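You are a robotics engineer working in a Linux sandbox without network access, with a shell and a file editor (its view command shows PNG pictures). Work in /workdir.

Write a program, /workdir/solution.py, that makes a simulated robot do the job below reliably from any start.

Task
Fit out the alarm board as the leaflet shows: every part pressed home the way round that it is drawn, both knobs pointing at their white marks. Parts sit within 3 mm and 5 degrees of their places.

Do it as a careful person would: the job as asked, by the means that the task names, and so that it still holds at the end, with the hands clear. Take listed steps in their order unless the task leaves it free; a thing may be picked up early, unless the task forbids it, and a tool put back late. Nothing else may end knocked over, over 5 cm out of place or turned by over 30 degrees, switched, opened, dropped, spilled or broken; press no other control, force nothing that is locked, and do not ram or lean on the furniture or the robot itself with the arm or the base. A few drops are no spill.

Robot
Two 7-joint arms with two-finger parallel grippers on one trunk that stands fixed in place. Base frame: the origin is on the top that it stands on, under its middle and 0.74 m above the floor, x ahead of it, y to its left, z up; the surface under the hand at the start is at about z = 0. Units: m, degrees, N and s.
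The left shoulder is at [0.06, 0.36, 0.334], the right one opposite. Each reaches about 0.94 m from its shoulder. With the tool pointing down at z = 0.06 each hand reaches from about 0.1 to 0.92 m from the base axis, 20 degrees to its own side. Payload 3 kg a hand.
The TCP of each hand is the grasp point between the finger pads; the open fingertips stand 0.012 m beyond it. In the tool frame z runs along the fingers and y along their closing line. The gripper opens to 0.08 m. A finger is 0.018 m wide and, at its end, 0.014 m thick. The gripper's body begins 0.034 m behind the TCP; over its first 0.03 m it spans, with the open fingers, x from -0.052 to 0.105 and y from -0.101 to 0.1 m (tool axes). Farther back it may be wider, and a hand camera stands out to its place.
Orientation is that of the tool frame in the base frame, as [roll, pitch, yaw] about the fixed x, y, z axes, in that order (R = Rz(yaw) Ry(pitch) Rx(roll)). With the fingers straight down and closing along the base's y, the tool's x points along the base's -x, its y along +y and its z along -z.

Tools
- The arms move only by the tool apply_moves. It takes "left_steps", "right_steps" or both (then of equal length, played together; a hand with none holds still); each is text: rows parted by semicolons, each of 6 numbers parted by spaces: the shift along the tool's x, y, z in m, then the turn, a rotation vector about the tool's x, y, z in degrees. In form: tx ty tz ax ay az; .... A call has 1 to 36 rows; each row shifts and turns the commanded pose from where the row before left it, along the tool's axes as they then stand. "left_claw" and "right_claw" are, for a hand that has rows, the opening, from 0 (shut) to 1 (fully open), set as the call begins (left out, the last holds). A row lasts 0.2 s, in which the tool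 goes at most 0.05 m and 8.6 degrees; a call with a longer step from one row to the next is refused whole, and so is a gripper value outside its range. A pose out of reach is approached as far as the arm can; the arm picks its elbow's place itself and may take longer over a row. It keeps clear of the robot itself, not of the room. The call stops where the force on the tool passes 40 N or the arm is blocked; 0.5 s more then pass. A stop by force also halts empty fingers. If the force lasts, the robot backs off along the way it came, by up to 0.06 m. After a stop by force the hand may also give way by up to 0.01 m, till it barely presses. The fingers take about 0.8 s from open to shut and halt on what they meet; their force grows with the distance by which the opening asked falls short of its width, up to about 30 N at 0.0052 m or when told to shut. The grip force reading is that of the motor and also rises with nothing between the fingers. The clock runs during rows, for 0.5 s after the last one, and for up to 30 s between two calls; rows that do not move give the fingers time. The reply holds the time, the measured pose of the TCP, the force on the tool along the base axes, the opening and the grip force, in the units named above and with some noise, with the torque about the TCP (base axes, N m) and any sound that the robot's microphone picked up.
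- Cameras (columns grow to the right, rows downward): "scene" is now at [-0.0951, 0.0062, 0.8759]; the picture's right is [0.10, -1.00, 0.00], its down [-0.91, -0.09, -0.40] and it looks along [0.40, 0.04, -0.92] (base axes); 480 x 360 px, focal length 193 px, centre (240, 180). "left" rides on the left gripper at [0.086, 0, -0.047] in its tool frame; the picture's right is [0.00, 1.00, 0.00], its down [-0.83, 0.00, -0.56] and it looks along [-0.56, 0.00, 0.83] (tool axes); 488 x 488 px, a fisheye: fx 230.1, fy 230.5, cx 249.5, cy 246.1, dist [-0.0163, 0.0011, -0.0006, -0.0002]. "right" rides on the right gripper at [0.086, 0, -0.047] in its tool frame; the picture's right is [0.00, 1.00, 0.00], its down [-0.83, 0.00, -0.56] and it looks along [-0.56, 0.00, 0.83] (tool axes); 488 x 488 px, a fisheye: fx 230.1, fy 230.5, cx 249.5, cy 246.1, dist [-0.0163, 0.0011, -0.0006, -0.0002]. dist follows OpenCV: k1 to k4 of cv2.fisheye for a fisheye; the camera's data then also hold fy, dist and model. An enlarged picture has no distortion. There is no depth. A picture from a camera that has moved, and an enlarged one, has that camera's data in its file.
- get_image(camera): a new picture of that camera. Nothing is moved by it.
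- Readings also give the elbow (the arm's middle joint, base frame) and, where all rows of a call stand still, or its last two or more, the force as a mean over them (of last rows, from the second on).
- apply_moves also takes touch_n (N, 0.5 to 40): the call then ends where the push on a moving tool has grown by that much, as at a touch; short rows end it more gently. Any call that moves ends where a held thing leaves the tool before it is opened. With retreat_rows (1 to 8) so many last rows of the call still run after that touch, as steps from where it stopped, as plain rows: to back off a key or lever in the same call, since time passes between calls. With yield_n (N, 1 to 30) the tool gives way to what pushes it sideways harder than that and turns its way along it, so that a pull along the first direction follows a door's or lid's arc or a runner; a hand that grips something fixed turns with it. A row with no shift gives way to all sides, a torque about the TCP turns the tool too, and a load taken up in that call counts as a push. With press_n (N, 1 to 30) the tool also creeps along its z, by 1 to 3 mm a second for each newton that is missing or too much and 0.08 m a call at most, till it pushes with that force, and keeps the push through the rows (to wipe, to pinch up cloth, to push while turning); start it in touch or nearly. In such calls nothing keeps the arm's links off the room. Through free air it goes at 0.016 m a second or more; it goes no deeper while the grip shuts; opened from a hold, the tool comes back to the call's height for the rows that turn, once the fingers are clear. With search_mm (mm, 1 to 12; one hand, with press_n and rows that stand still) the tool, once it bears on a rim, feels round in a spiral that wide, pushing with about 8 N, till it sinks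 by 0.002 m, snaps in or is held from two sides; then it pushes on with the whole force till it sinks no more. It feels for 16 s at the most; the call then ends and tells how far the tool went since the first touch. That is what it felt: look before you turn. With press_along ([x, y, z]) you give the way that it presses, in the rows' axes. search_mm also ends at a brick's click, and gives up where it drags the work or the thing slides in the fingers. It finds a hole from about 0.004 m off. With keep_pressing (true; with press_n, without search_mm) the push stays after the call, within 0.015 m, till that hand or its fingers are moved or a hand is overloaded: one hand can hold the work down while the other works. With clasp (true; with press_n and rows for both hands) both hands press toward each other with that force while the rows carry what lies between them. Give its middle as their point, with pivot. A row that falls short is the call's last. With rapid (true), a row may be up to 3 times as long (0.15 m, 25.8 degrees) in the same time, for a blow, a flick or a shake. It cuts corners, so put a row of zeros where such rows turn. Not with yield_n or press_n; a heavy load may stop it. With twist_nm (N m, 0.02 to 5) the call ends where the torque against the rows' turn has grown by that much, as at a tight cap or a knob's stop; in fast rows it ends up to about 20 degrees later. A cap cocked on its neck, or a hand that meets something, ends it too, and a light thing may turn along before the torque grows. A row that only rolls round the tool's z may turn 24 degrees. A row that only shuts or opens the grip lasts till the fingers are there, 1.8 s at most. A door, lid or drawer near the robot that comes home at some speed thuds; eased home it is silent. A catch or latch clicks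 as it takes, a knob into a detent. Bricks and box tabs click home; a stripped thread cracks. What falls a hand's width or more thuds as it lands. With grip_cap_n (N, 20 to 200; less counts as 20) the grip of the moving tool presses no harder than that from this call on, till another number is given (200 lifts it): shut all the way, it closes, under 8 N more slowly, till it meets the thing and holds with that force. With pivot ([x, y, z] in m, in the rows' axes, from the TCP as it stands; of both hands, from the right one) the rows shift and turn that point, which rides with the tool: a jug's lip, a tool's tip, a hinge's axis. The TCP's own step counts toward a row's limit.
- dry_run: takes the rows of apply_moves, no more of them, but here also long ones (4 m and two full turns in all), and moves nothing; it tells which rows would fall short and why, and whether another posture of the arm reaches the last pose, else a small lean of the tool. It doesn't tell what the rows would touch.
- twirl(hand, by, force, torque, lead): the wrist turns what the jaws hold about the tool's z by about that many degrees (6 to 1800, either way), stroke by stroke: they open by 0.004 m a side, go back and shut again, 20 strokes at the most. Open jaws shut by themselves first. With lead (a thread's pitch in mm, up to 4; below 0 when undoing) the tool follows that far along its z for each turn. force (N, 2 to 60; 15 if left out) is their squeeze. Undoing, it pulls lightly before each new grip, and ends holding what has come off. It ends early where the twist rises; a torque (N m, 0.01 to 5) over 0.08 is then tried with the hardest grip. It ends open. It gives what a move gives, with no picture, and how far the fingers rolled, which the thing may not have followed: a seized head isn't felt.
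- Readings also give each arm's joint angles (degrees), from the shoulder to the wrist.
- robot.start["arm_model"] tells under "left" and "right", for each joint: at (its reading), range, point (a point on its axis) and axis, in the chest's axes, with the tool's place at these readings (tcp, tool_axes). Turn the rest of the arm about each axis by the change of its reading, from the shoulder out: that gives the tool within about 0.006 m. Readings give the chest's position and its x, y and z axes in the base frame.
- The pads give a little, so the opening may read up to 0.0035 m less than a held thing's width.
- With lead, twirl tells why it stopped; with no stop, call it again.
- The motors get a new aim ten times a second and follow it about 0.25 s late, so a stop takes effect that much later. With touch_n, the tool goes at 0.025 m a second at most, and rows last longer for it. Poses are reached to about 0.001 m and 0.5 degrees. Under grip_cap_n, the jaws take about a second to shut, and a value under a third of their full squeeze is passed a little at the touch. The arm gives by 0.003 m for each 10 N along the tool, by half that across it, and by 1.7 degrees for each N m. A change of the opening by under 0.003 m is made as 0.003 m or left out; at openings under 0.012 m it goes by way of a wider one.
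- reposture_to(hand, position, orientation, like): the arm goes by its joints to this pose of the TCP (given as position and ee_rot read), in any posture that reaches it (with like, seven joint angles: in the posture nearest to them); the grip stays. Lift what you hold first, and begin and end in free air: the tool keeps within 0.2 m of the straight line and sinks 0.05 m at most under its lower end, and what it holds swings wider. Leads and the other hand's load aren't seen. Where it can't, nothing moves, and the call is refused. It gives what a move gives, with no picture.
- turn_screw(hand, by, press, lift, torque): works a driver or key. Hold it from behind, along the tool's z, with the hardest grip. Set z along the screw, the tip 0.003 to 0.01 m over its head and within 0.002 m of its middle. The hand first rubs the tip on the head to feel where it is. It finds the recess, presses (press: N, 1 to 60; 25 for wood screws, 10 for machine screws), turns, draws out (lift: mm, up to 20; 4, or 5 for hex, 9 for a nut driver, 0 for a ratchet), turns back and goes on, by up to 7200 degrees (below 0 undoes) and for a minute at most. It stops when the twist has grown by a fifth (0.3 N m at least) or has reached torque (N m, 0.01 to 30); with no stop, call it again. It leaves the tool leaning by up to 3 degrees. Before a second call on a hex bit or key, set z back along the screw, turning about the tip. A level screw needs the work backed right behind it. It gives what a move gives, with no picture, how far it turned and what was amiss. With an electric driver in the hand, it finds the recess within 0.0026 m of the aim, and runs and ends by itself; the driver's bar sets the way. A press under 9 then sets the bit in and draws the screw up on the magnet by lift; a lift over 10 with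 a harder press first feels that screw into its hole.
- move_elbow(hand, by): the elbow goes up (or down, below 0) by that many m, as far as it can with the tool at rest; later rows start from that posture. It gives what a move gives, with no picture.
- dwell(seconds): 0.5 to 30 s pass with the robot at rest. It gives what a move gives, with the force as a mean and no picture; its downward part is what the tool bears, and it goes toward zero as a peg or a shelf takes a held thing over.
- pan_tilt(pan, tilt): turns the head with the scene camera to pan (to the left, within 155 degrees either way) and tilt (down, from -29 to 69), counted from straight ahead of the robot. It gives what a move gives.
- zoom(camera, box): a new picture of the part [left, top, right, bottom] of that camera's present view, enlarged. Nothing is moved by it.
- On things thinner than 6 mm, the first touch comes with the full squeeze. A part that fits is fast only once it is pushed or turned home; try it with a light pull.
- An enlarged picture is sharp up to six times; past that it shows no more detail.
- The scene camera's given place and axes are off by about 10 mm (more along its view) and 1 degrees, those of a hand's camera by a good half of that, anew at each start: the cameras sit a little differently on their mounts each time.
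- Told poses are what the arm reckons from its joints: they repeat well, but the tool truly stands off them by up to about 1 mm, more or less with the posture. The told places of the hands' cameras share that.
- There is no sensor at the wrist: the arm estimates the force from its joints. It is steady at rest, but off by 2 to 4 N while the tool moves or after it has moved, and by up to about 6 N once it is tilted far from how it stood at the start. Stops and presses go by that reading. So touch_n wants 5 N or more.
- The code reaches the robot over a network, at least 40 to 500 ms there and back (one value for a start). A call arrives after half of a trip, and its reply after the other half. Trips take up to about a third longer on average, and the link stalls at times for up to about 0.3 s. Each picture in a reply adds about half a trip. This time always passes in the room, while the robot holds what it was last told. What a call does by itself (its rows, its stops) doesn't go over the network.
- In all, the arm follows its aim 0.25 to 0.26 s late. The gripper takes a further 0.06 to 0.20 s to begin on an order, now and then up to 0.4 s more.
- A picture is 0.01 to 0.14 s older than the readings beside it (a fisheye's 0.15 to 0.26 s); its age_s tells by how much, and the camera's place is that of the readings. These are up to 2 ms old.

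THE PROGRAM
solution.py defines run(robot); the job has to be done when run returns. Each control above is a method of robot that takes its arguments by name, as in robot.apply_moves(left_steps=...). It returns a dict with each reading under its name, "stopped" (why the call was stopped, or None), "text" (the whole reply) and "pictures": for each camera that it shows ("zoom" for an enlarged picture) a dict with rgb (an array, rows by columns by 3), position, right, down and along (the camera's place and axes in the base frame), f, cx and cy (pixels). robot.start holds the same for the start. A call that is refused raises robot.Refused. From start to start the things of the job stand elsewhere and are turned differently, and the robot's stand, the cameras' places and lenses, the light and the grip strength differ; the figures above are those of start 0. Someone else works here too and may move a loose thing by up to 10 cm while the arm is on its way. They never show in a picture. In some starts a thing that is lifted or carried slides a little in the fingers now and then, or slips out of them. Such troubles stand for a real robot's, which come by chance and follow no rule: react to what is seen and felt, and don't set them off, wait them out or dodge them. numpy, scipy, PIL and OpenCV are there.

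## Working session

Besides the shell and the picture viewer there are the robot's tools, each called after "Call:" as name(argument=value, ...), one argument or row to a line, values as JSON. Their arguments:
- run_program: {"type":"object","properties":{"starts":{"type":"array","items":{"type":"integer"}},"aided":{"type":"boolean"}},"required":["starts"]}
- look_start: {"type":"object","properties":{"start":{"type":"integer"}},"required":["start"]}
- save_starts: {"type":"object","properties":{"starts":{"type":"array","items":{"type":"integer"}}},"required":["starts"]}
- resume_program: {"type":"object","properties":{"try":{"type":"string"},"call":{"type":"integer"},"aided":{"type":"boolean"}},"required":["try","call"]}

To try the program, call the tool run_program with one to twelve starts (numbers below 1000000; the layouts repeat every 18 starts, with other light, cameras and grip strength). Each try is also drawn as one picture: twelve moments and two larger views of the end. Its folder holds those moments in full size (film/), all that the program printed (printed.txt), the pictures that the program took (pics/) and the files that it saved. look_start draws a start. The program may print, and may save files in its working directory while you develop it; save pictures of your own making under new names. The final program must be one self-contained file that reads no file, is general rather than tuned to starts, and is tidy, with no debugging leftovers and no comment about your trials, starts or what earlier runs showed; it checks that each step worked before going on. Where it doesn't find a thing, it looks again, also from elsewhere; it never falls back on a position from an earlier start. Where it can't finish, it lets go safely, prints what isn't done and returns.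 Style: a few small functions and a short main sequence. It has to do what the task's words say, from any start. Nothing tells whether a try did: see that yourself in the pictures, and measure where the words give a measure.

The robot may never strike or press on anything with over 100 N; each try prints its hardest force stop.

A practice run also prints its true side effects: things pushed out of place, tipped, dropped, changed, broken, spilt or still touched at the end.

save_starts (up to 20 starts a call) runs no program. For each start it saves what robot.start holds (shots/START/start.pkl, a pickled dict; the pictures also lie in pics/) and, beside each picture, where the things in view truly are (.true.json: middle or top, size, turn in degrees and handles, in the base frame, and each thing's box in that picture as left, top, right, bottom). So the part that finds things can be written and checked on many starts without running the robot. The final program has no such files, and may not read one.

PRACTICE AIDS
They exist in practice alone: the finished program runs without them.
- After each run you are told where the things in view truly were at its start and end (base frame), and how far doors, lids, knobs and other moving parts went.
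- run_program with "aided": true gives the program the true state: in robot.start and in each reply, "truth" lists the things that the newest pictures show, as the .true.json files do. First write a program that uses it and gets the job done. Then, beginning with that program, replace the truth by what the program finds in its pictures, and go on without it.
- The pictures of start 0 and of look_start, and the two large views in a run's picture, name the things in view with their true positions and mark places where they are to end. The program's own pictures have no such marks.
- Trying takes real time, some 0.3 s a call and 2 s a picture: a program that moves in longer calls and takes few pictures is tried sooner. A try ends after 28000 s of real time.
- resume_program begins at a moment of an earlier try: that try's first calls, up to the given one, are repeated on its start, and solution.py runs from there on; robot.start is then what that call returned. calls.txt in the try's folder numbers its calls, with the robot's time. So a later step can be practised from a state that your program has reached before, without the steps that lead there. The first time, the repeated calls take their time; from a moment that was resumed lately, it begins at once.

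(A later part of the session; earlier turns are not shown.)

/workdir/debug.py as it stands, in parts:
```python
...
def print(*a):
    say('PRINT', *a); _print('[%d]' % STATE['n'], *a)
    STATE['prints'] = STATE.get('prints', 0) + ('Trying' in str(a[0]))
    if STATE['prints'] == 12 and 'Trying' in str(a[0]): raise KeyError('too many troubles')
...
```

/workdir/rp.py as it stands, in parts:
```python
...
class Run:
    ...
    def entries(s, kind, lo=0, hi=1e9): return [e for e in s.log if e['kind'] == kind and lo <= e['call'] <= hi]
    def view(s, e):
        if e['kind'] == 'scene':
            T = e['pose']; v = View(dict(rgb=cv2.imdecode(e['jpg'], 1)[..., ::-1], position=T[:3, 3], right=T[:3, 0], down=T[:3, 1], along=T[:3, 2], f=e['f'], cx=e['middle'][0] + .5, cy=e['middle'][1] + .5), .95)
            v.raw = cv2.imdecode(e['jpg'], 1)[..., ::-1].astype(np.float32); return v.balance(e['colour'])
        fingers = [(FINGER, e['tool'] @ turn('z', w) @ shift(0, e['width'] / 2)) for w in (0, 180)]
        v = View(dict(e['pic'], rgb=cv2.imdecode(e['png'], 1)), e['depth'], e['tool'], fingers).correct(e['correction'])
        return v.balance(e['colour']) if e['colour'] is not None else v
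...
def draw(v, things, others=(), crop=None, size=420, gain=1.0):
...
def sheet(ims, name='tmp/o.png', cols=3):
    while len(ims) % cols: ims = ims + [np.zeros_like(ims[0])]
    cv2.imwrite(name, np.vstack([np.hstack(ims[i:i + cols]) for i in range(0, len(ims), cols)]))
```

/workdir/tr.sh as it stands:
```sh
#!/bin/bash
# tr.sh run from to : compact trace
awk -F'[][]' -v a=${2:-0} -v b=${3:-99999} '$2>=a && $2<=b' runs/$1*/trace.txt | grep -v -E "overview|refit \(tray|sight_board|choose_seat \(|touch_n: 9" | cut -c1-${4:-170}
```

Call:
run_program(
  starts=[1,2,12,17],
  aided=true,
)

```text
start 1: the program ran to its end; ended at 1708 s after 924 calls; force stops 2, the hardest at 40 N; side effects: none; picture: runs/020_start1/film.png
truly, at the start (base frame, m): alarm board middle [0.312, 0.139, 0.016], turned 96.0 degrees; memory chip middle [0.29, 0.384, 0.011], turned 98.0 degrees; controller module middle [0.355, 0.338, 0.014], turned -90.0 degrees; blue relay middle [0.29, 0.446, 0.014], turned -145.0 degrees; round siren middle [0.309, -0.101, 0.017], turned -121.0 degrees; display module middle [0.425, 0.36, 0.014], turned -90.0 degrees; motion sensor middle [0.393, -0.034, 0.019], turned 14.0 degrees; smoke sensor middle [0.425, -0.155, 0.018], turned -90.0 degrees; green terminal block middle [0.394, -0.092, 0.013], turned 162.0 degrees; pointer knob middle [0.24, 0.486, 0.013], turned 114.0 degrees; pointer knob middle [0.267, 0.316, 0.013], turned -4.0 degrees; red key top middle [0.275, -0.063, 0.011], turned -162.0 degrees; yellow key top middle [0.23, -0.202, 0.011], turned 112.0 degrees; green key top middle [0.201, -0.144, 0.006], turned 116.0 degrees; alarm leaflet middle [0.623, 0.052, 0.133], turned -89.0 degrees; beige parts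 tray middle [0.355, 0.39, 0.007], turned -90.0 degrees
truly, at the end (base frame, m): alarm board middle [0.311, 0.135, 0.016], turned 97.0 degrees; memory chip middle [0.314, 0.123, 0.022], turned 97.0 degrees; controller module middle [0.321, 0.068, 0.024], turned 97.0 degrees; blue relay middle [0.309, 0.168, 0.027], turned 98.0 degrees; round siren middle [0.304, 0.209, 0.027], turned 7.0 degrees; display module middle [0.274, 0.078, 0.024], turned 97.0 degrees; motion sensor middle [0.262, 0.153, 0.029], turned 97.0 degrees; smoke sensor middle [0.256, 0.203, 0.027], turned 98.0 degrees; green terminal block middle [0.346, 0.226, 0.027], turned 97.0 degrees; pointer knob middle [0.361, 0.101, 0.029], turned 98.0 degrees; pointer knob middle [0.366, 0.063, 0.029], turned 97.0 degrees; red key top middle [0.357, 0.135, 0.025], turned -173.0 degrees; yellow key top middle [0.353, 0.165, 0.025], turned 7.0 degrees; green key top middle [0.35, 0.194, 0.025], turned -173.0 degrees
[327] Trying again: the siren does not go in
[924] All parts are home.
calls 924 clock 1708.2 real 1286 cpu 255

start 2: the program ran to its end; ended at 1485 s after 884 calls; force stops 1, the hardest at 40 N; side effects: none; picture: runs/020_start2/film.png
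truly, at the start (base frame, m): alarm board middle [0.335, -0.08, 0.016], turned -88.0 degrees; memory chip middle [0.297, 0.149, 0.011], turned -163.0 degrees; controller module middle [0.469, 0.269, 0.013], turned 146.0 degrees; blue relay middle [0.315, 0.07, 0.012], turned -15.0 degrees; round siren middle [0.321, -0.275, 0.017], turned -113.0 degrees; display module middle [0.425, 0.16, 0.014], turned -90.0 degrees; motion sensor middle [0.407, -0.275, 0.019], turned 0.0 degrees; smoke sensor middle [0.425, -0.355, 0.018], turned -90.0 degrees; green terminal block middle [0.407, -0.315, 0.013], turned -68.0 degrees; red key top middle [0.177, -0.338, 0.006], turned 76.0 degrees; yellow key top middle [0.252, -0.367, 0.011], turned -59.0 degrees; green key top middle [0.285, -0.275, 0.011], turned -90.0 degrees; alarm leaflet middle [0.62, -0.063, 0.133], turned -91.0 degrees; yellow duster middle [0.328, -0.593, 0.016], its own corners [[0.415, -0.551, 0.001], [0.434, -0.631, 0.013], [0.223, -0.604, 0.001], [0.283, -0.521, 0.002]], 30% lying open; grey parts tray middle [0.355, -0.33, 0.007], turned -90.0 degrees; beige parts tray middle [0.355, 0.19, 0.007], turned -90.0 degrees
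truly, at the end (base frame, m): alarm board middle [0.331, -0.079, 0.016], turned -87.0 degrees; memory chip middle [0.328, -0.067, 0.021], turned -87.0 degrees; controller module middle [0.326, -0.012, 0.023], turned -88.0 degrees; blue relay middle [0.331, -0.112, 0.027], turned -87.0 degrees; round siren middle [0.332, -0.154, 0.027], turned -177.0 degrees; display module middle [0.372, -0.025, 0.023], turned -87.0 degrees; motion sensor middle [0.378, -0.101, 0.029], turned -87.0 degrees; smoke sensor middle [0.38, -0.151, 0.027], turned -87.0 degrees; green terminal block middle [0.289, -0.168, 0.027], turned -87.0 degrees; pointer knob middle [0.283, -0.042, 0.029], turned -87.0 degrees; pointer knob middle [0.281, -0.004, 0.029], turned -88.0 degrees; red key top middle [0.285, -0.076, 0.025], turned 92.0 degrees; yellow key top middle [0.286, -0.106, 0.025], turned 3.0 degrees; green key top middle [0.288, -0.136, 0.025], turned 2.0 degrees
[622] Trying again: the right arm found no way
[884] All parts are home.
calls 884 clock 1484.9 real 1152 cpu 226

start 12: the program ran to its end; ended at 1655 s after 1012 calls; force stops 1, the hardest at 40 N; side effects: al key green is still touched; picture: runs/020_start12/film.png
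truly, at the start (base frame, m): alarm board middle [0.26, 0.02, 0.016], turned -10.0 degrees; memory chip middle [0.322, 0.362, 0.011], turned -179.0 degrees; controller module middle [0.407, 0.233, 0.014], turned -72.0 degrees; blue relay middle [0.469, 0.293, 0.014], turned 177.0 degrees; round siren middle [0.371, -0.207, 0.017], turned -127.0 degrees; display module middle [0.411, 0.326, 0.014], turned -65.0 degrees; motion sensor middle [0.309, -0.162, 0.019], turned -3.0 degrees; smoke sensor middle [0.331, -0.086, 0.01], turned -1.0 degrees; green terminal block middle [0.355, -0.255, 0.018], turned -90.0 degrees; pointer knob middle [0.251, 0.239, 0.013], turned 62.0 degrees; alarm leaflet middle [0.607, 0.04, 0.133], turned -88.0 degrees; beige parts tray middle [0.355, 0.29, 0.007], turned -90.0 degrees; grey parts tray middle [0.355, -0.23, 0.007], turned -90.0 degrees; orange t-shirt middle [0.375, 0.566, 0.007], its own corners (two of the hem, then the upper outer ends) [[0.237, 0.434, 0.011], [0.512, 0.433, 0.011], [0.422, 0.542, 0.005], [0.328, 0.544, 0.005]], the middle of its top edge [0.375, 0.455, 0.006], 44% lying open
truly, at the end (base frame, m): alarm board middle [0.255, 0.026, 0.016], turned -9.0 degrees; memory chip middle [0.242, 0.026, 0.021], turned -9.0 degrees; controller module middle [0.187, 0.035, 0.023], turned -9.0 degrees; blue relay middle [0.287, 0.019, 0.027], turned 170.0 degrees; round siren middle [0.327, 0.012, 0.027], turned -99.0 degrees; display module middle [0.211, 0.078, 0.024], turned -9.0 degrees; motion sensor middle [0.286, 0.068, 0.029], turned -9.0 degrees; smoke sensor middle [0.371, 0.143, 0.01], turned 1.0 degrees; green terminal block middle [0.332, -0.033, 0.027], turned -9.0 degrees; pointer knob middle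 [0.208, -0.013, 0.029], turned -11.0 degrees; pointer knob middle [0.17, -0.007, 0.029], turned -10.0 degrees; red key top middle [0.241, -0.018, 0.025], turned 171.0 degrees; yellow key top middle [0.271, -0.023, 0.025], turned -99.0 degrees; green key top middle [0.299, -0.03, 0.073], turned -99.0 degrees; grey parts tray middle [0.355, -0.23, 0.007], turned -90.0 degrees; alarm leaflet middle [0.607, 0.04, 0.133], turned -88.0 degrees
[826] Trying again: it is not where it was
[1011] Trying again: the green key does not go in
[1012] Trying again: there is no free spot for it
[1012] Trying again: there is no free spot for it
[1012] Trying again: there is no free spot for it
[1012] Trying again: there is no free spot for it
[1012] Trying again: there is no free spot for it
[1012] Trying again: there is no free spot for it
[1012] Trying again: there is no free spot for it
[1012] Trying again: there is no free spot for it
[1012] Trying again: there is no free spot for it
[1012] Trying again: there is no free spot for it
solution.py", line 1559, in run
    part.done = persist(job, 10, advance, part)
                ~~~~~~~^^^^^^^^^^^^^^^^^^^^^^^^
  File "solution.py", line 1540, in persist
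    print("Trying again:", trouble)
    ~~~~~^^^^^^^^^^^^^^^^^^^^^^^^^^
  File "solution.py", line 1578, in print
    if STATE['prints'] == 12 and 'Trying' in str(a[0]): raise KeyError('too many troubles')
                                                        ^^^^^^^^^^^^^^^^^^^^^^^^^^^^^^^^^^^
KeyError: 'too many troubles'

calls 1012 clock 1654.6 real 1283 cpu 243

start 17: the program ran to its end; ended at 2863 s after 1815 calls; force stops 2, the hardest at 40 N; side effects: none; picture: runs/020_start17/film.png
truly, at the start (base frame, m): alarm board middle [0.329, -0.171, 0.016], turned -81.0 degrees; memory chip middle [0.471, 0.163, 0.011], turned 80.0 degrees; controller module middle [0.378, 0.125, 0.013], turned -92.0 degrees; blue relay middle [0.318, -0.002, 0.014], turned 151.0 degrees; round siren middle [0.334, -0.35, 0.017], turned -116.0 degrees; display module middle [0.433, 0.006, 0.014], turned 137.0 degrees; motion sensor middle [0.426, -0.337, 0.019], turned 0.0 degrees; smoke sensor middle [0.332, -0.403, 0.017], turned -63.0 degrees; green terminal block middle [0.406, -0.383, 0.013], turned 95.0 degrees; pointer knob middle [0.283, 0.059, 0.013], turned 66.0 degrees; red key top middle [0.161, -0.503, 0.006], turned -97.0 degrees; yellow key top middle [0.245, -0.511, 0.011], turned 68.0 degrees; green key top middle [0.153, -0.452, 0.006], turned -136.0 degrees; alarm leaflet middle [0.617, -0.104, 0.133], turned -90.0 degrees; grey parts tray middle [0.355, -0.43, 0.007], turned -90.0 degrees; yellow duster middle [0.328, -0.693, 0.016], its own corners [[0.414, -0.652, 0.001], [0.434, -0.732, 0.013], [0.223, -0.704, 0.001], [0.283, -0.622, 0.002]], 30% lying open
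truly, at the end (base frame, m): 
[985] Trying again: the yellow key does not go in
[1085] Trying again: the yellow key does not go in
[1180] Trying again: the yellow key does not go in
[1275] Trying again: the yellow key does not go in
[1374] Trying again: the yellow key does not go in
[1474] Trying again: the yellow key does not go in
[1516] Trying again: no hand gets at the green key
[1550] Trying again: no hand gets at the green key
[1604] Trying again: the green key is not where it was
[1815] Not done: yellow key
calls 1815 clock 2863.4 real 2547 cpu 468
```

```bash
cd /workdir; rm -rf runs/*/pics; ./tr.sh 020_start17 930 1090 200; echo; ./tr.sh 020_start17 1475 1815 200 | grep -v "   apply_moves"
```

```text
[933] settle (yellow key, True, [89, 89, 89, 89, 49, 89, 89, 89], [311.6, 20. , 12.2]), up, [0.0, 0.02, 1.0], yaw 24.1) 1s
[933] choose_grasp (left, q, [ 48., 12.,  5., 151., -4., 18., -9.]), tip, [-0. , -0. , 4.5]), in-part 0, world 1, w 16.0) 3s
[942] take_hold ([91], width 15.5) 0s
[945] check_hold (True, [76, 92, 85], [-0.2 0. -0.7][-0.1 0.9 0.5], w 15.5) 0s
[949] check_hold (True, [95, 91, 79], [-0.2 -0.1 0.1][ 0.1 0.1 -0.2], w 15.5) 0s
[951] refit (board, [90], [ 317. -147.7  -0.4][ -0.1 -0. -82.4]) 0s
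[954] check_hold (True, [91, 91, 78], [ 0.1 0. -0. ][-0.  0.2 -0.2], w 15.5) 0s
[956] refit (board, [87], [ 316.9 -147.7  0. ][ 0.  0. -82.4]) 0s
[958]  apply_moves {touch_n: 6} z 41.3 F [1.8, 2.8, 3.2] stopped in row 8 (left hand): the force on the tool changed by as much as was asked; the commanded pose now lies on the rows line
[959]  apply_moves {press_n: 25} z 41.3 F [0.1, 7.8, 26.3] 
[960]  pressed False yellow key tool-home [-1.5 1.1 -6. ][-0.1 -0.3 -0.1] F [ 3.2  2.5 -12.2] w 15.5
[961]  apply_moves {press_n: 25, search_mm: 3} z 41.2 F [-2.6, 4.4, 12.4] 
[962]  pressed False yellow key tool-home [-1.1 4. -5.7][-0.2 0.3 -0.4] F [ 2.3 -0.8 -5.6] w 15.5
[965] check_hold (True, [93, 83, 94], [-0.2 -0. -0.1][ 0.1 0.1 -0.2], w 15.5) 0s
[967] refit (board, [88], [ 316.8 -147.4  -0.1][ 0.  0. -82.4]) 0s
[969]  apply_moves {touch_n: 6} z 41.1 F [0.8, 1.1, 2.3] stopped in row 8 (left hand): the force on the tool changed by as much as was asked; the commanded pose now lies on the rows line
[970]  apply_moves {press_n: 25} z 41.0 F [-0.6, 5.9, 25.0] 
[971]  pressed False yellow key tool-home [-2.  0.7 -5.5][ 0.2 -0.2 0.1] F [ -0.  -1.8 -13.5] w 15.5
[972]  apply_moves {press_n: 25, search_mm: 3} z 40.8 F [-2.3, 2.6, 12.4] 
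[973]  pressed False yellow key tool-home [-1.9 3.2 -5.7][ 0.1 0.2 -0.1] F [ 0.9 0.4 -5.4] w 15.5
[976] check_hold (True, [74, 90, 82], [-0.3 0.2 0.1][-0.2 0.9 -0.3], w 15.5) 0s
[978] refit (board, [87], [ 316.8 -147.9  -0.2][ -0.  -0. -82.4]) 0s
[980]  apply_moves {touch_n: 6} z 41.0 F [2.2, 0.8, 3.6] stopped in row 9 (left hand): the force on the tool changed by as much as was asked; the commanded pose now lies on the rows line
[981]  apply_moves {press_n: 25} z 41.0 F [0.6, 5.4, 24.8] 
[982]  pressed False yellow key tool-home [-1.2 1.6 -5.6][-0.2 -0.1 0.1] F [ -0.8  3. -12.4] w 15.5
[983]  apply_moves {press_n: 25, search_mm: 3} z 40.3 F [-0.2, 5.6, 13.0] 
[984]  pressed False yellow key tool-home [-0.1 2.2 -5.4][0.1 0.1 0.4] F [ 2.6 1.9 -5.9] w 15.5
[985] PRINT Trying again: the yellow key does not go in
[986] choose_rest ([ 50., 32.,  2., 116., -5., 30., 38.]), [ 429.2, -119.9,  15.9]), slant 2, up 0) 1s
[989] check_hold (True, [89, 94, 95], [ 0.2 -0.2 -0.7][0.2 1.5 0.4], w 15.5) 0s
[991]  apply_moves {touch_n: 5} z 15.9 F [1.1, 2.5, 5.9] 
[1016] refit (board, [91], [ 317.1 -147.9  -0.2][ -0.  -0. -82.2]) 0s
[1016] find_parts ([], yel[ 431 -121  5] greNone) 4s
[1016] ===== yellow key
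[1027] settle (yellow key, True, [95, 95, 95, 95, 61, 95, 95, 95], [ 429.6, -120.5,  7.1]), up, [0.0, 0.0, 1.0], yaw 72.1) 1s
[1027] choose_grasp (left, q, [ 49., 33.,  3., 114., -4., 33., 37.]), tip, [-0. , -0. , 4.5]), in-part 0, world 0, w 16.0) 4s
[1040] take_hold ([98], width 15.5) 1s
[1043] check_hold (True, [87, 84, 82], [-1. -0.  0.1][0.1 1.8 0.1], w 15.5) 0s
[1049] check_hold (True, [69, 84, 82], [ 0.6 -0. -0.4][-0.  0.1 -0.4], w 15.5) 0s
[1051] refit (board, [82], [ 317. -147.5  -0.3][ -0.  0. -82.4]) 0s
[1054] check_hold (True, [84, 66, 75], [-0.1 0. -0. ][-0.  0.2 0.1], w 15.5) 0s
[1056] refit (board, [83], [ 316.9 -147.5  0.1][ 0.  0.1 -82.3]) 0s
[1058]  apply_moves {touch_n: 6} z 41.6 F [2.1, 1.6, 2.7] stopped in row 8 (left hand): the force on the tool changed by as much as was asked; the commanded pose now lies on the rows line
[1059]  apply_moves {press_n: 25} z 41.6 F [0.6, 6.5, 26.1] 
[1060]  pressed False yellow key tool-home [ 1. -0.8 -5.6][-0.1 -0.1 -0.1] F [ -3.3 -2.7 -12.8] w 15.5
[1061]  apply_moves {press_n: 25, search_mm: 3} z 41.5 F [-0.9, 3.0, 13.3] 
[1062]  pressed False yellow key tool-home [-1.3 -3.4 -5.7][-0.4 -0.2 -0.2] F [-2.1 -1.3 -5.9] w 15.5
[1065] check_hold (True, [80, 75, 74], [-0.3 0.1 -0.1][-0.2 -0.3 -0.2], w 15.5) 0s
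[1067] refit (board, [82], [ 317. -147.6  0.1][ 0.1  0. -82.4]) 0s
[1069]  apply_moves {touch_n: 6} z 41.5 F [-0.3, 1.8, 3.8] stopped in row 8 (left hand): the force on the tool changed by as much as was asked; the commanded pose now lies on the rows line
[1070]  apply_moves {press_n: 25} z 41.4 F [-1.5, 5.8, 25.1] 
[1071]  pressed False yellow key tool-home [ 1.2 -0.7 -5.8][0.1 0.4 0. ] F [ -2.1 -1.2 -12.6] w 15.5
[1072]  apply_moves {press_n: 25, search_mm: 3} z 41.1 F [0.0, -1.8, 8.8] 
[1073]  pressed False yellow key tool-home [-0.  2.1 -5.9][ 0.2 0.3 -0.2] F [ 0.1 -0.5 -5.4] w 15.5
[1076] check_hold (True, [68, 85, 86], [0.1 0. 0.2][-0.4 -0.3 -0.4], w 15.5) 0s
[1078] refit (board, [81], [ 316.9 -147.8  0.1][ 0.1  0. -82.4]) 0s
[1080]  apply_moves {touch_n: 6} z 41.4 F [0.9, 0.4, 4.1] stopped in row 8 (left hand): the force on the tool changed by as much as was asked; the commanded pose now lies on the rows line
[1081]  apply_moves {press_n: 25} z 41.3 F [-0.2, 3.9, 25.3] 
[1082]  pressed False yellow key tool-home [ 1. -1.2 -5.4][0.1 0.3 0.1] F [ -1.8  0.4 -13. ] w 15.5
[1083]  apply_moves {press_n: 25, search_mm: 3} z 40.9 F [0.3, -0.4, 8.5] 
[1084]  pressed False yellow key tool-home [-0.3 1.2 -5.4][-0.2 0.3 0. ] F [-0.5 -1.2 -5.5] w 15.5
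[1085] PRINT Trying again: the yellow key does not go in
[1086] choose_rest ([ 48., 32.,  4., 116., -5., 30., 37.]), [ 429.3, -119.9,  16.2]), slant 2, up 0) 1s

[1475] choose_rest ([ 49., 32.,  4., 117., -5., 28., 14.]), [ 429.5, -119.6,  16.1]), slant 3, up 0) 1s
[1478] check_hold (True, [50, 82, 89], [-0.2 -0. -0.1][ 0.4 0.6 -0.1], w 15.5) 0s
[1480]  apply_moves {touch_n: 5} z 16.3 F [1.4, 0.9, 4.3] stopped in row 7 (left hand): the force on the tool changed by as much as was asked; the commanded pose now lies on the rows line
[1505] refit (board, [91], [ 317.4 -148.7  -0.2][ -0.  -0. -82.1]) 0s
[1505] find_parts ([], yel[ 429 -120  8] greNone) 4s
[1505] ===== green key
[1510] find_parts ([], gre[ 152 -452  5]) 1s
[1516] settle (green key, True, [83, 83, 83, 83, 83, 83, 83, 83], [ 152.4, -452.3,  5.8]), up, [-0.0, -0.0, 1.0], yaw 44.3) 1s
[1516] choose_grasp None 0s
[1516] choose_drag None 1s
[1516] PRINT Trying again: no hand gets at the green key
[1539] refit (board, [91], [ 317.4 -148.7  -0.2][ -0.  -0. -82.1]) 0s
[1539] find_parts ([], yel[ 429 -120  8] greNone) 4s
[1539] ===== green key
[1544] find_parts ([], gre[ 152 -452  7]) 1s
[1550] settle (green key, True, [86, 86, 86, 86, 86, 86, 85, 85], [ 152.4, -452.3,  5.9]), up, [-0.0, 0.0, 1.0], yaw -135.5) 1s
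[1550] choose_grasp None 0s
[1550] choose_drag None 1s
[1550] PRINT Trying again: no hand gets at the green key
[1573] refit (board, [92], [ 317.3 -148.7  -0.1][ -0.  -0. -82.1]) 0s
[1573] find_parts ([], yel[ 429 -120  8] greNone) 4s
[1573] ===== green key
[1578] find_parts ([], gre[ 152 -452  5]) 1s
[1584] settle (green key, True, [84, 84, 84, 83, 84, 84, 84, 84], [ 152.6, -452.6,  6.2]), up, [0.0, -0.0, 1.0], yaw -45.6) 1s
[1584] choose_grasp None 0s
[1584] choose_drag (right, [-48., -0.,  3., 170.,  0., 58., -0.]), [ 154.6, -454.7,  27. ]), slant 48, [ 12.9, -48.3,  0. ])) 0s
[1592]  apply_moves {touch_n: 5} z 26.8 F [-0.5, -1.2, 0.3] stopped in row 10 (right hand): the force on the tool changed by as much as was asked; the commanded pose now lies on the rows li
[1595] ===== green key
[1604] settle (green key, False, [0, 0, 0, 0], [ 165.5, -500.9,  6.2]), up, [0.0, -0.0, 1.0], yaw -45.6) 0s
[1604] PRINT Trying again: the green key is not where it was
[1628] refit (board, [91], [ 317.4 -148.7  -0.2][ -0.  -0. -82.1]) 0s
[1628] find_parts ([], yel[ 429 -120  9] greNone) 4s
[1628] ===== green key
[1633] find_parts ([], gre[ 152 -458  5]) 1s
[1639] settle (green key, True, [85, 85, 85, 85, 85, 85, 85, 85], [ 152.4, -459.2,  5.8]), up, [0.0, 0.01, 1.0], yaw 43.5) 1s
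[1639] choose_grasp None 0s
[1639] choose_drag (right, [-67.,  1., 21., 169., -1., 58., -0.]), [ 154.5, -461.2,  26.6]), slant 48, [ 15., -26.,  0.])) 0s
[1647]  apply_moves {touch_n: 5} z 27.1 F [-1.5, 0.6, 1.0] stopped in row 9 (right hand): the force on the tool changed by as much as was asked; the commanded pose now lies on the rows lin
[1650] ===== green key
[1661] settle (green key, True, [8, 64, 92, 57, 50, 92, 92, 92], [ 153. , -459.9,  6. ]), up, [-0.01, -0.0, 1.0], yaw -46.2) 1s
[1661] choose_grasp None 1s
[1661] choose_drag (right, [-66.,  1., 20., 169., -1., 58., -0.]), [ 155.1, -462. ,  26.7]), slant 48, [ 15., -26.,  0.])) 0s
[1669]  apply_moves {touch_n: 5} z 27.0 F [-0.7, 0.6, 0.3] stopped in row 11 (right hand): the force on the tool changed by as much as was asked; the commanded pose now lies on the rows li
[1672] ===== green key
[1683] settle (green key, True, [21, 92, 92, 92, 92, 92, 92, 92], [ 156.5, -465.2,  6. ]), up, [0.0, 0.0, 1.0], yaw -47.6) 1s
[1683] choose_grasp None 1s
[1683] choose_drag (right, [-31.,  1., -22., 169.,  7., 58.,  1.]), [ 157.9, -467.8,  26.7]), slant 48, [ 15., -26.,  0.])) 0s
[1691]  apply_moves {touch_n: 5} z 26.9 F [-2.2, -0.3, 0.1] stopped in row 10 (right hand): the force on the tool changed by as much as was asked; the commanded pose now lies on the rows li
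[1694] ===== green key
[1703] settle (green key, True, [20, 92, 92, 92, 92, 92, 92, 92], [ 157.6, -469.2,  5.6]), up, [-0.0, 0.0, 1.0], yaw -46.6) 1s
[1703] choose_grasp None 1s
[1703] choose_drag (right, [-55.,  1., -5., 169., 13., 58.,  3.]), [ 158.4, -472. ,  26.4]), slant 48, [ 12.9, -48.3,  0. ])) 0s
[1711]  apply_moves {touch_n: 5} z 26.9 F [-0.7, -1.2, 0.5] stopped in row 10 (right hand): the force on the tool changed by as much as was asked; the commanded pose now lies on the rows li
[1714] ===== green key
[1723] settle (green key, True, [94, 94, 94, 93, 93, 93, 93, 93], [ 169.7, -514. ,  5.9]), up, [-0.0, -0.0, 1.0], yaw -136.3) 1s
[1723] choose_grasp (right, q, [-55., -2.,  2., 170., -4., 44., -2.]), tip, [0., 0., 6.]), in-part 32, world 32, w 16.0) 2s
[1732] take_hold ([88], width 15.2) 1s
[1735] check_hold (True, [90, 90, 48], [-0.4 -0.1 -0.2][ 0.1 -0.3 -0.2], w 15.2) 0s
[1735] choose_seat None 0s
[1735] choose_rest ([ 14., 15., -0., 143., -2., 51., -2.]), [ 414.9, -278.3,  17.2]), slant 28, up 4) 1s
[1739] check_hold (True, [49, 86, 41], [ 0.1 -0.1 -0.1][-0. -0.  0.1], w 15.2) 0s
[1740]  arrive off [-1.7 0. -1.9][-0. -0.  0.2] [ 14. 23.  0. 140. -3. 44. -2.]
[1741]  apply_moves {touch_n: 5} z 18.0 F [2.1, 1.0, 0.3] stopped in row 8 (right hand): the force on the tool changed by as much as was asked; the commanded pose now lies on the rows lin
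[1743] ===== green key
[1752] refit (board, [94], [ 317. -148.4  -0.1][ 0.  0. -82.1]) 0s
[1752] settle (green key, True, [92, 92, 93, 92, 93, 92, 92, 92], [ 408.5, -279.9,  5.8]), up, [-0.04, -0.0, 1.0], yaw -161.7) 1s
[1752] choose_grasp (left, q, [61., 51., 2., 80., -5., 49., 83.]), tip, [-0. , 0. , 4.5]), in-part 0, world 2, w 16.0) 4s
[1766] take_hold ([95], width 15.5) 1s
[1769] check_hold (True, [92, 92, 92], [-0.1 0.1 0.9][-0.4 0.8 -0.5], w 15.5) 0s
[1775] check_hold (True, [75, 77, 73], [ 0.1 -0.1 0.1][-0.1 -0.2 0.3], w 15.5) 0s
[1777] refit (board, [88], [ 317.2 -148.5  -0.1][ 0.  0. -82.2]) 0s
[1780] check_hold (True, [94, 94, 90], [ 0.  0.2 -0.1][0.2 0.5 0. ], w 15.5) 0s
[1782] refit (board, [81], [ 317.4 -148.6  0.1][ 0.1  0. -82.3]) 0s
[1784]  apply_moves {touch_n: 6} z 37.2 F [2.1, 2.9, 5.4] 
[1785]  apply_moves {press_n: 25} z 35.7 F [-2.2, 9.4, 28.2] snap 
[1786]  pressed True green key tool-home [-0.2 0.2 1.1][-0.2 0.2 -0. ] F [ -4.8 -0.9 -11.4] w 15.5
[1790] refit (board, [82], [ 317. -148.   0.1][ 0.1  0. -82.4]) 0s
[1790] is_home (green key, np.True_, [88], [ 0.1, -0.2, 0.1, -0.2])) 0s
[1790] ===== knob
[1801] refit (board, [91], [ 316.9 -148.2  -0. ][ 0.  -0. -82.5]) 0s
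[1801] settle (knob, True, [89, 59, 53, 52, 52, 61, 65, 64], [261.2, -76.9, 29.5]), up, [-0.0, 0.0, 1.0], yaw -82.5) 1s
[1801] refit (board, [91], [ 316.9 -148.2  -0. ][ 0.  -0. -82.5]) 0s
[1801] is_home (knob, np.True_, [89], [ 0. , -0. , 0.2, -0. ])) 0s
[1801] ===== knob
[1811] refit (board, [90], [ 316.9 -148.3  -0.1][ 0.  -0.1 -82.5]) 0s
[1811] settle (knob, True, [89, 57, 48, 47, 49, 63, 64, 62], [ 266.1, -114.7,  29.4]), up, [0.0, -0.0, 1.0], yaw -81.9) 1s
[1811] refit (board, [89], [ 316.9 -148.3  -0. ][ 0.1 -0.1 -82.5]) 0s
[1811] is_home (knob, np.True_, [89], [0.1, 0. , 0.3, 0.5])) 0s
[1815] PRINT Not done: yellow key
[1815] truth [(blue rel, [32, -1, 27], 0.0), (round si, [73, -2, 27], -87.0), (red key , [-6, -46, 25], 90.0), (yellow k, [-13, 116, 6], 40.0), (green ke, [277, -206, 6], -54.0)]
```

View /workdir/runs/020_start17/film.png

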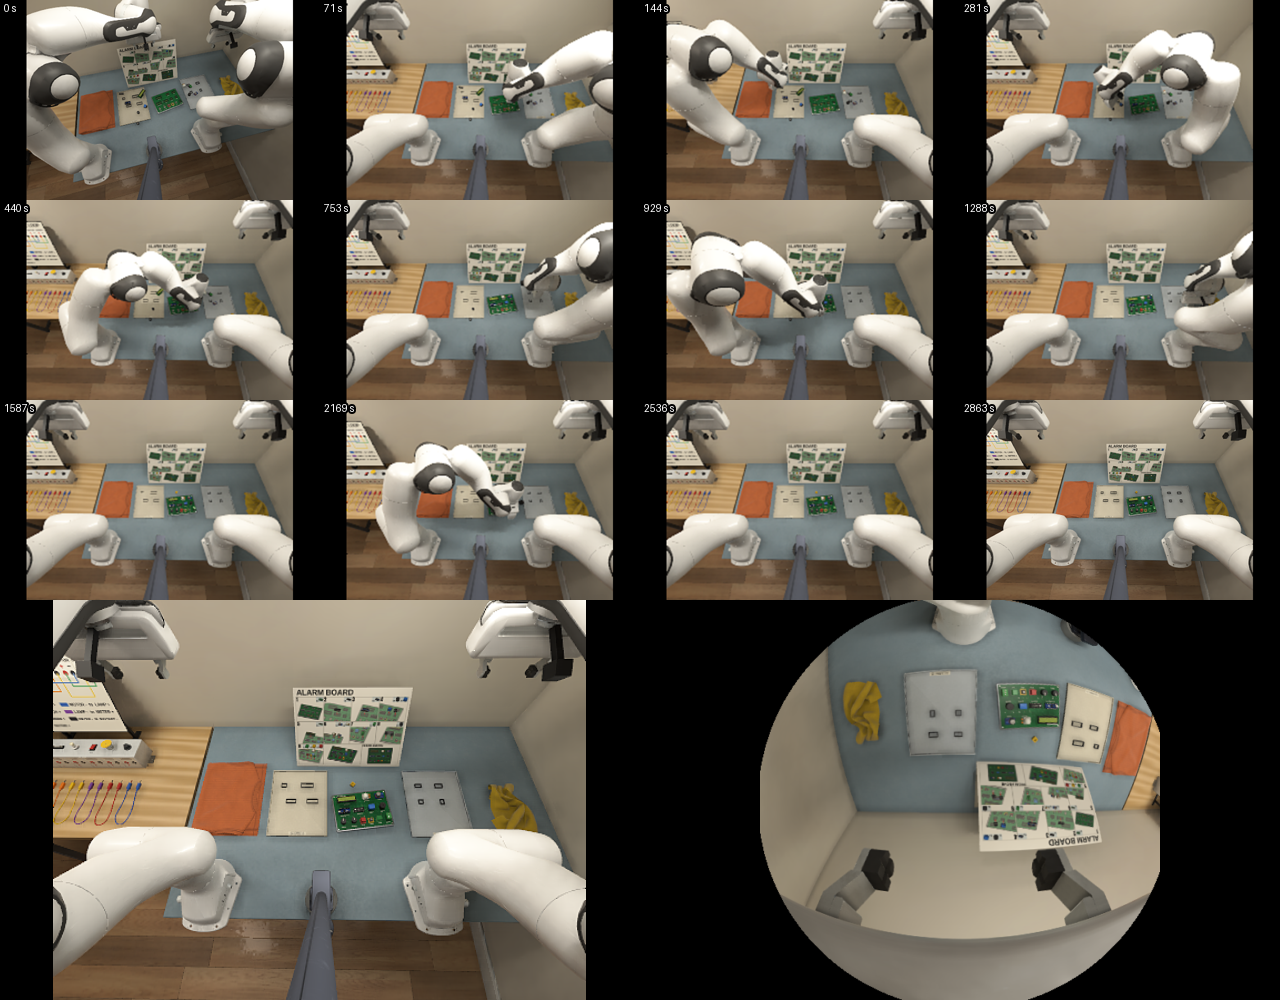

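```bash
cd /workdir; ./tr.sh 020_start17 840 933 200 | grep -v "refit"; python3 - <<'E'
from rp import *
r=Run('020_start17')
es=r.entries('picture',860,1050)
print([e['call'] for e in es])
ims=[]
for e in es[:24]:
    v=r.view(e); im=draw(v,[],crop=(e['point'],0.025),size=220); cv2.putText(im,str(e['call']),(3,15),0,.5,(0,0,255),1); ims.append(im)
sheet(ims,cols=6)
for e in es:
    for t in e['pic']['truth']:
        if 'yellow key' in t['name']: print(e['call'],t['centre'],t.get('tilt'),t.get('yaw'))
E
```

```text
[844]  apply_moves {touch_n: 5} z 32.2 F [0.4, 0.6, -0.9] stopped in row 9 (right hand): the force on the tool changed by as much as was asked; the commanded pose now lies on the rows lin
[847] ===== yellow key
[856] settle (yellow key, True, [0, 69, 75, 54, 50, 69, 69, 69], [ 246.2, -511.4,  12.6]), up, [0.85, 0.0, 0.52], yaw 162.3) 1s
[856] choose_grasp (right, q, [ -28.,  2.,  -6., 161., -12.,  51., -186.]), tip, [5.5, 0. , 7.1]), in-part 24, world 34, w 16.0) 0s
[863] take_hold ([63], width 14.9) 0s
[866] check_hold (True, [71, 70, 57], [-0.4 -0.1 -0.7][-0.1 -1. -0.3], w 14.9) 0s
[871] check_hold (True, [76, 76, 59], [ 0.4 -0.2 -0.4][ 0.2 -0.5 0.5], w 14.9) 0s
[876] check_hold (True, [76, 79, 81], [ 3.1 -0.  3.2][0.5 9.7 1. ], w 14.9) 0s
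[880]  apply_moves {touch_n: 6} z 45.8 F [0.6, 0.9, -1.5] stopped in row 6 (right hand): the force on the tool changed by as much as was asked; the commanded pose now lies on the rows lin
[881]  apply_moves {press_n: 25} z 41.7 F [-0.5, 0.3, 25.6] 
[882]  apply_moves {} z 41.5 F [1.7, -0.7, -1.3] stopped in row 2 (right hand): the force on the tool passed its limit at 40 N (the readings are from after the stop); the commande
[882]  pressed False yellow key tool-home [-0.2 -0. -2.8][0. 0.4 0. ] F [ 0.6 -1.6 1.5] w 14.9
[883]  apply_moves {press_n: 25, search_mm: 3} z 39.7 F [0.1, 1.1, 0.3] stopped in row 10 (right hand): it sank and bears again, or is held from two sides; the commanded pose is now the measured one
[883]  pressed False yellow key tool-home [ 1.5 2.1 -0.4][0.5 0.5 1.2] F [-0.9 -0.3 -0.6] w 14.9
[887] is_home (yellow key, False, [52], [0.2, 1.9, 1.9, 0.3])) 0s
[887] ===== yellow key
[902] settle (yellow key, True, [30, 80, 74, 53, 61, 88, 87, 88], [ 272.4, -163.8,  22.2]), up, [0.99, -0.0, 0.17], yaw 97.4) 1s
[902] choose_grasp (left, q, [ 51.,  44.,  24.,  92., -22.,  81., -180.]), tip, [6.5, 0. , 7.3]), in-part 48, world 32, w 16.0) 0s
[909] take_hold ([88], width 14.9) 0s
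[912] check_hold (True, [89, 92, 95], [0.2 0. 0.6][-0.1 -0.6 0. ], w 14.9) 0s
[912] choose_seat None 0s
[912] choose_rest ([ 29., 21., 10., 135., 44., 56., 27.]), [324. , 26.2, 22.2]), slant 45, up 4) 1s
[920] check_hold (True, [84, 84, 87], [ 0. -0.1 -0. ][0.3 0.3 0.4], w 14.9) 0s
[922]  apply_moves {touch_n: 5} z 24.0 F [0.8, 3.2, 1.9] stopped in row 7 (left hand): the force on the tool changed by as much as was asked; the commanded pose now lies on the rows line
[924] ===== yellow key
[933] settle (yellow key, True, [89, 89, 89, 89, 49, 89, 89, 89], [311.6, 20. , 12.2]), up, [0.0, 0.02, 1.0], yaw 24.1) 1s
[933] choose_grasp (left, q, [ 48., 12.,  5., 151., -4., 18., -9.]), tip, [-0. , -0. , 4.5]), in-part 0, world 1, w 16.0) 3s
[860, 866, 871, 873, 876, 878, 887, 897, 902, 906, 912, 920, 928, 933, 939, 945, 949, 951, 954, 956, 965, 967, 976, 978, 989, 1022, 1027, 1037, 1043, 1049]
860 [0.246, -0.511, 0.011] 0 73.0
866 [0.245, -0.512, 0.066] 1 76.0
871 [0.277, -0.178, 0.078] 60 9.0
873 [0.277, -0.178, 0.078] 60 9.0
876 [0.278, -0.178, 0.035] 60 9.0
878 [0.278, -0.178, 0.035] 60 9.0
887 [0.273, -0.163, 0.022] 90 7.0
897 [0.273, -0.163, 0.022] 90 7.0
902 [0.273, -0.163, 0.022] 90 7.0
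906 [0.273, -0.163, 0.022] 90 7.0
912 [0.273, -0.162, 0.077] 90 7.0
920 [0.311, 0.021, 0.065] 167 -66.0
928 [0.313, 0.02, 0.011] 180 -66.0
933 [0.313, 0.02, 0.011] 180 -66.0
939 [0.313, 0.02, 0.011] 180 -66.0
945 [0.312, 0.02, 0.066] 180 -66.0
949 [0.275, -0.178, 0.08] 178 -82.0
951 [0.275, -0.178, 0.081] 178 -82.0
954 [0.276, -0.178, 0.037] 178 -82.0
956 [0.276, -0.178, 0.037] 178 -82.0
965 [0.276, -0.178, 0.039] 178 -83.0
967 [0.276, -0.178, 0.039] 178 -83.0
976 [0.275, -0.178, 0.038] 179 -82.0
978 [0.275, -0.178, 0.038] 179 -82.0
989 [0.43, -0.12, 0.061] 179 -19.0
1022 [0.431, -0.121, 0.006] 180 -18.0
1027 [0.431, -0.121, 0.006] 180 -18.0
1037 [0.431, -0.121, 0.006] 180 -18.0
1043 [0.431, -0.12, 0.061] 180 -18.0
1049 [0.276, -0.178, 0.081] 178 98.0
```

View /workdir/tmp/o.png

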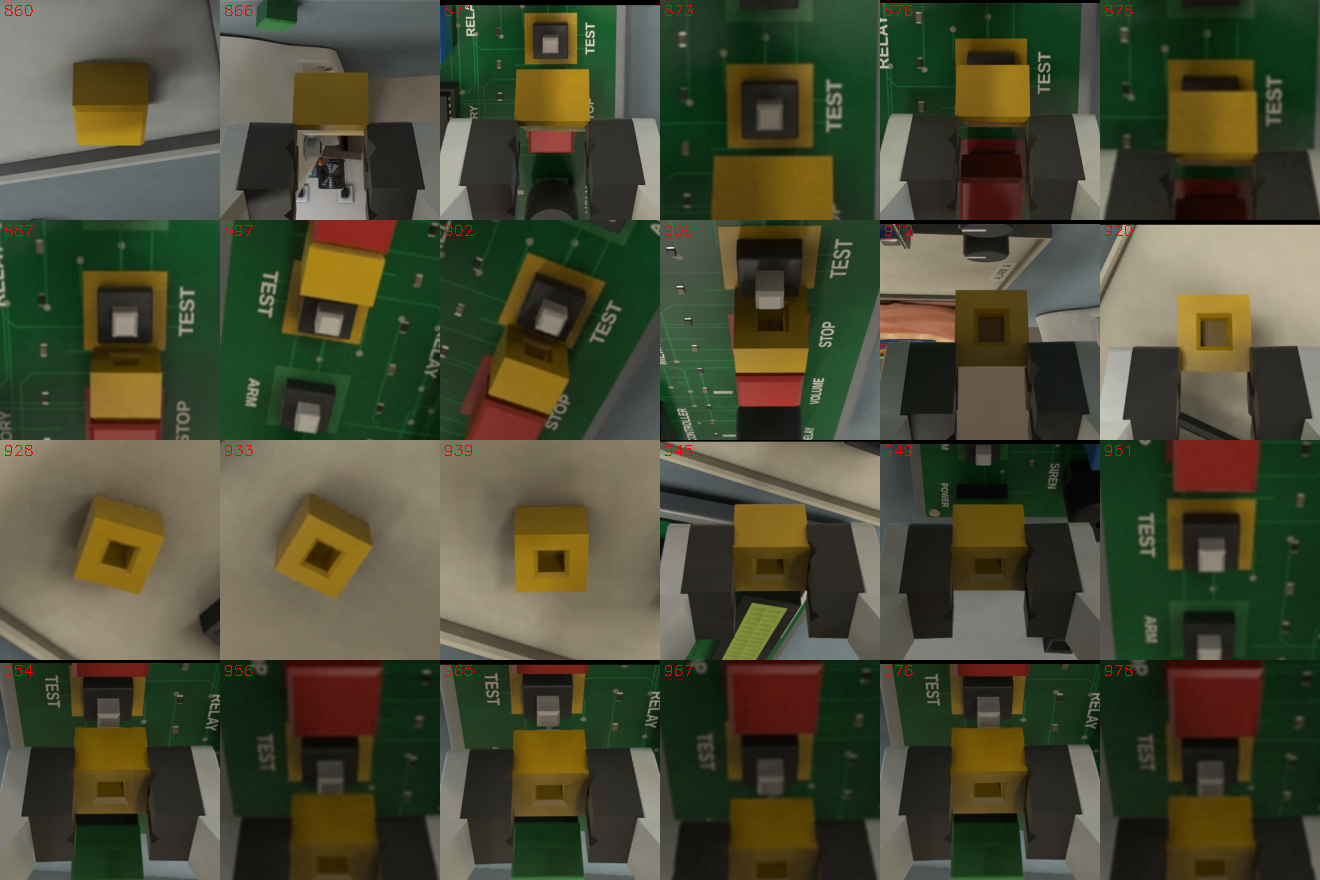

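```bash
cd /workdir; ./tr.sh 020_start17 690 846 200 | grep -v "refit"; echo; grep -n "=====" runs/020_start12/trace.txt | awk '{print $2,$3,$4,$1}' | tr '\n' ';'
```

```text
[690]  pressed True knob tool-home [-1.6 0.2 0.1][-0.3 0. -0.2] F [ 2.1 1.8 -7.4] w 18.3
[694] is_home (knob, np.True_, [91], [0.1, 0.2, 0.6, 0.6])) 0s
[694] ===== red key
[704] find_parts ([], red[ 160 -503  6] gre[ 152 -452  6]) 2s
[719] settle (red key, True, [95, 95, 95, 95, 95, 95, 95, 95], [ 159.8, -502.6,  5.5]), up, [0.0, 0.0, 1.0], yaw -97.1) 1s
[719] settle (green key, True, [90, 90, 90, 90, 64, 90, 90, 90], [ 152.1, -451.8,  5.7]), up, [-0.01, -0.0, 1.0], yaw -45.4) 1s
[719] choose_grasp (right, q, [-21.,  1., -48., 169., 24., 49.,  5.]), tip, [5.8, 0. , 6.9]), in-part 40, world 40, w 16.0) 3s
[728] take_hold ([98], width 15.2) 1s
[731] check_hold (True, [96, 98, 98], [ 0.5 -0.1 -0.6][ 0.7 1.1 -0.7], w 15.2) 0s
[731] choose_seat None 0s
[731] choose_rest ([ 8., 14.,  2., 143.,  7., 53.,  6.]), [ 402.1, -279.9,  18.2]), slant 31, up 8) 1s
[735] check_hold (True, [96, 84, 93], [ 0.9 0.1 -0.6][ 0.1 -4.5 -0.2], w 15.2) 0s
[736]  arrive off [-1.1 -0. -2. ][ 0.2 -0.3 -0.2] [ 8. 23.  2. 142.  7. 46.  5.]
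[737]  apply_moves {touch_n: 5} z 18.9 F [0.4, -0.6, -0.6] stopped in row 9 (right hand): the force on the tool changed by as much as was asked; the commanded pose now lies on the rows lin
[739] ===== red key
[753] settle (red key, True, [96, 96, 96, 96, 96, 96, 96, 96], [ 389.4, -280.1,  5.7]), up, [-0.01, -0.0, 1.0], yaw 0.3) 1s
[753] choose_grasp (left, q, [ 59., 50.,  5., 83., -4., 48., -25.]), tip, [-0. , -0. , 2.5]), in-part 0, world 1, w 16.0) 3s
[760] take_hold ([98], width 15.5) 0s
[763] check_hold (True, [94, 95, 94], [-0.1 0.1 -0.4][-0.2 -0.4 -0. ], w 15.5) 0s
[766] check_hold (True, [87, 86, 86], [ 0.2 -0.1 -0.1][ 0.1 -0.1 0. ], w 15.5) 0s
[771] check_hold (True, [93, 94, 93], [ 0.1 -0. -0.1][-0.2 0.3 -0. ], w 15.5) 0s
[775]  apply_moves {touch_n: 6} z 37.1 F [1.9, 0.8, 3.0] stopped in row 10 (left hand): the force on the tool changed by as much as was asked; the commanded pose now lies on the rows lin
[776]  apply_moves {press_n: 25} z 37.0 F [0.4, 5.5, 25.1] 
[777]  apply_moves {} z 32.6 F [3.0, 1.0, 0.9] snap 
[777]  pressed False red key tool-home [0.7 0.6 0.5][-0.  0.  0.2] F [ 0.6 3.1 -0.9] w 15.5
[778]  apply_moves {press_n: 25, search_mm: 3} z 32.7 F [2.6, 2.4, 2.0] stopped in row 10 (left hand): it sank and bears again, or is held from two sides; the commanded pose is now the measured one
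[778]  pressed False red key tool-home [ 1.5 -2.7 0.5][-0.4 -0.3 0.5] F [ 2.  2.9 -2. ] w 15.5
[782] is_home (red key, False, [83], [ 0.1, -0.1, 0.2, 0.5])) 0s
[782] ===== red key
[791] settle (red key, True, [80, 45, 82, 44, 43, 80, 80, 80], [ 273.3, -146.4,  25.2]), up, [0.01, -0.05, 1.0], yaw 7.2) 1s
[791] is_home (red key, False, [83], [ 0.2, -0. , 2.8, -0.7])) 0s
[791] choose_grasp (left, q, [ 60., 24.,  7., 126., -7., 31., -10.]), tip, [0. , 0.2, 2.5]), in-part 4, world 1, w 16.0) 2s
[800] take_hold ([95], width 15.5) 0s
[801]  apply_moves {press_n: 30} z 33.9 F [-1.4, 7.9, 30.7] 
[806] is_home (red key, np.True_, [86], [ 0.8, -0.9, 2.4, 0.3])) 0s
[806] ===== yellow key
[820] settle (yellow key, True, [53, 92, 92, 92, 92, 92, 92, 92], [ 244.1, -510.6,  10.8]), up, [0.01, 0.01, 1.0], yaw 68.5) 1s
[820] choose_grasp None 1s
[820] choose_drag (right, [-19., -2., -13., 166., -23., 47., -11.]), [ 242.8, -510.6,  31.8]), slant 32, [26., 15., 0.])) 1s
[826]  apply_moves {touch_n: 5} z 32.3 F [1.8, 0.8, 0.2] stopped in row 8 (right hand): the force on the tool changed by as much as was asked; the commanded pose now lies on the rows lin
[829] ===== yellow key
[838] settle (yellow key, True, [0, 89, 91, 91, 57, 89, 89, 89], [ 245.2, -510.4,  10.8]), up, [0.0, 0.0, 1.0], yaw -110.2) 1s
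[838] choose_grasp None 3s
[838] choose_drag (right, [-19., -2., -13., 166., -23., 47., -11.]), [ 244. , -510.4,  31.7]), slant 32, [26., 15., 0.])) 1s
[844]  apply_moves {touch_n: 5} z 32.2 F [0.4, 0.6, -0.9] stopped in row 9 (right hand): the force on the tool changed by as much as was asked; the commanded pose now lies on the rows lin

===== memory chip 20:[71];===== controller  37:[113];===== relay  54:[153];===== relay  65:[194];===== siren  82:[236];===== display  100:[277];===== smoke sensor 117:[317];===== smoke sensor 129:[345];===== smoke sensor 140:[372];===== smoke sensor 150:[399];===== smoke sensor 161:[426];===== smoke sensor 171:[453];===== smoke sensor 181:[480];===== smoke sensor 191:[507];===== smoke sensor 201:[534];===== smoke sensor 211:[561];===== motion sensor 221:[588];===== terminal block 238:[632];===== knob  255:[671];===== knob  272:[717];===== knob  282:[744];===== knob  299:[789];===== red key 304:[803];===== red key 314:[843];===== yellow key 331:[885];===== yellow key 338:[904];===== green key 354:[947];
```

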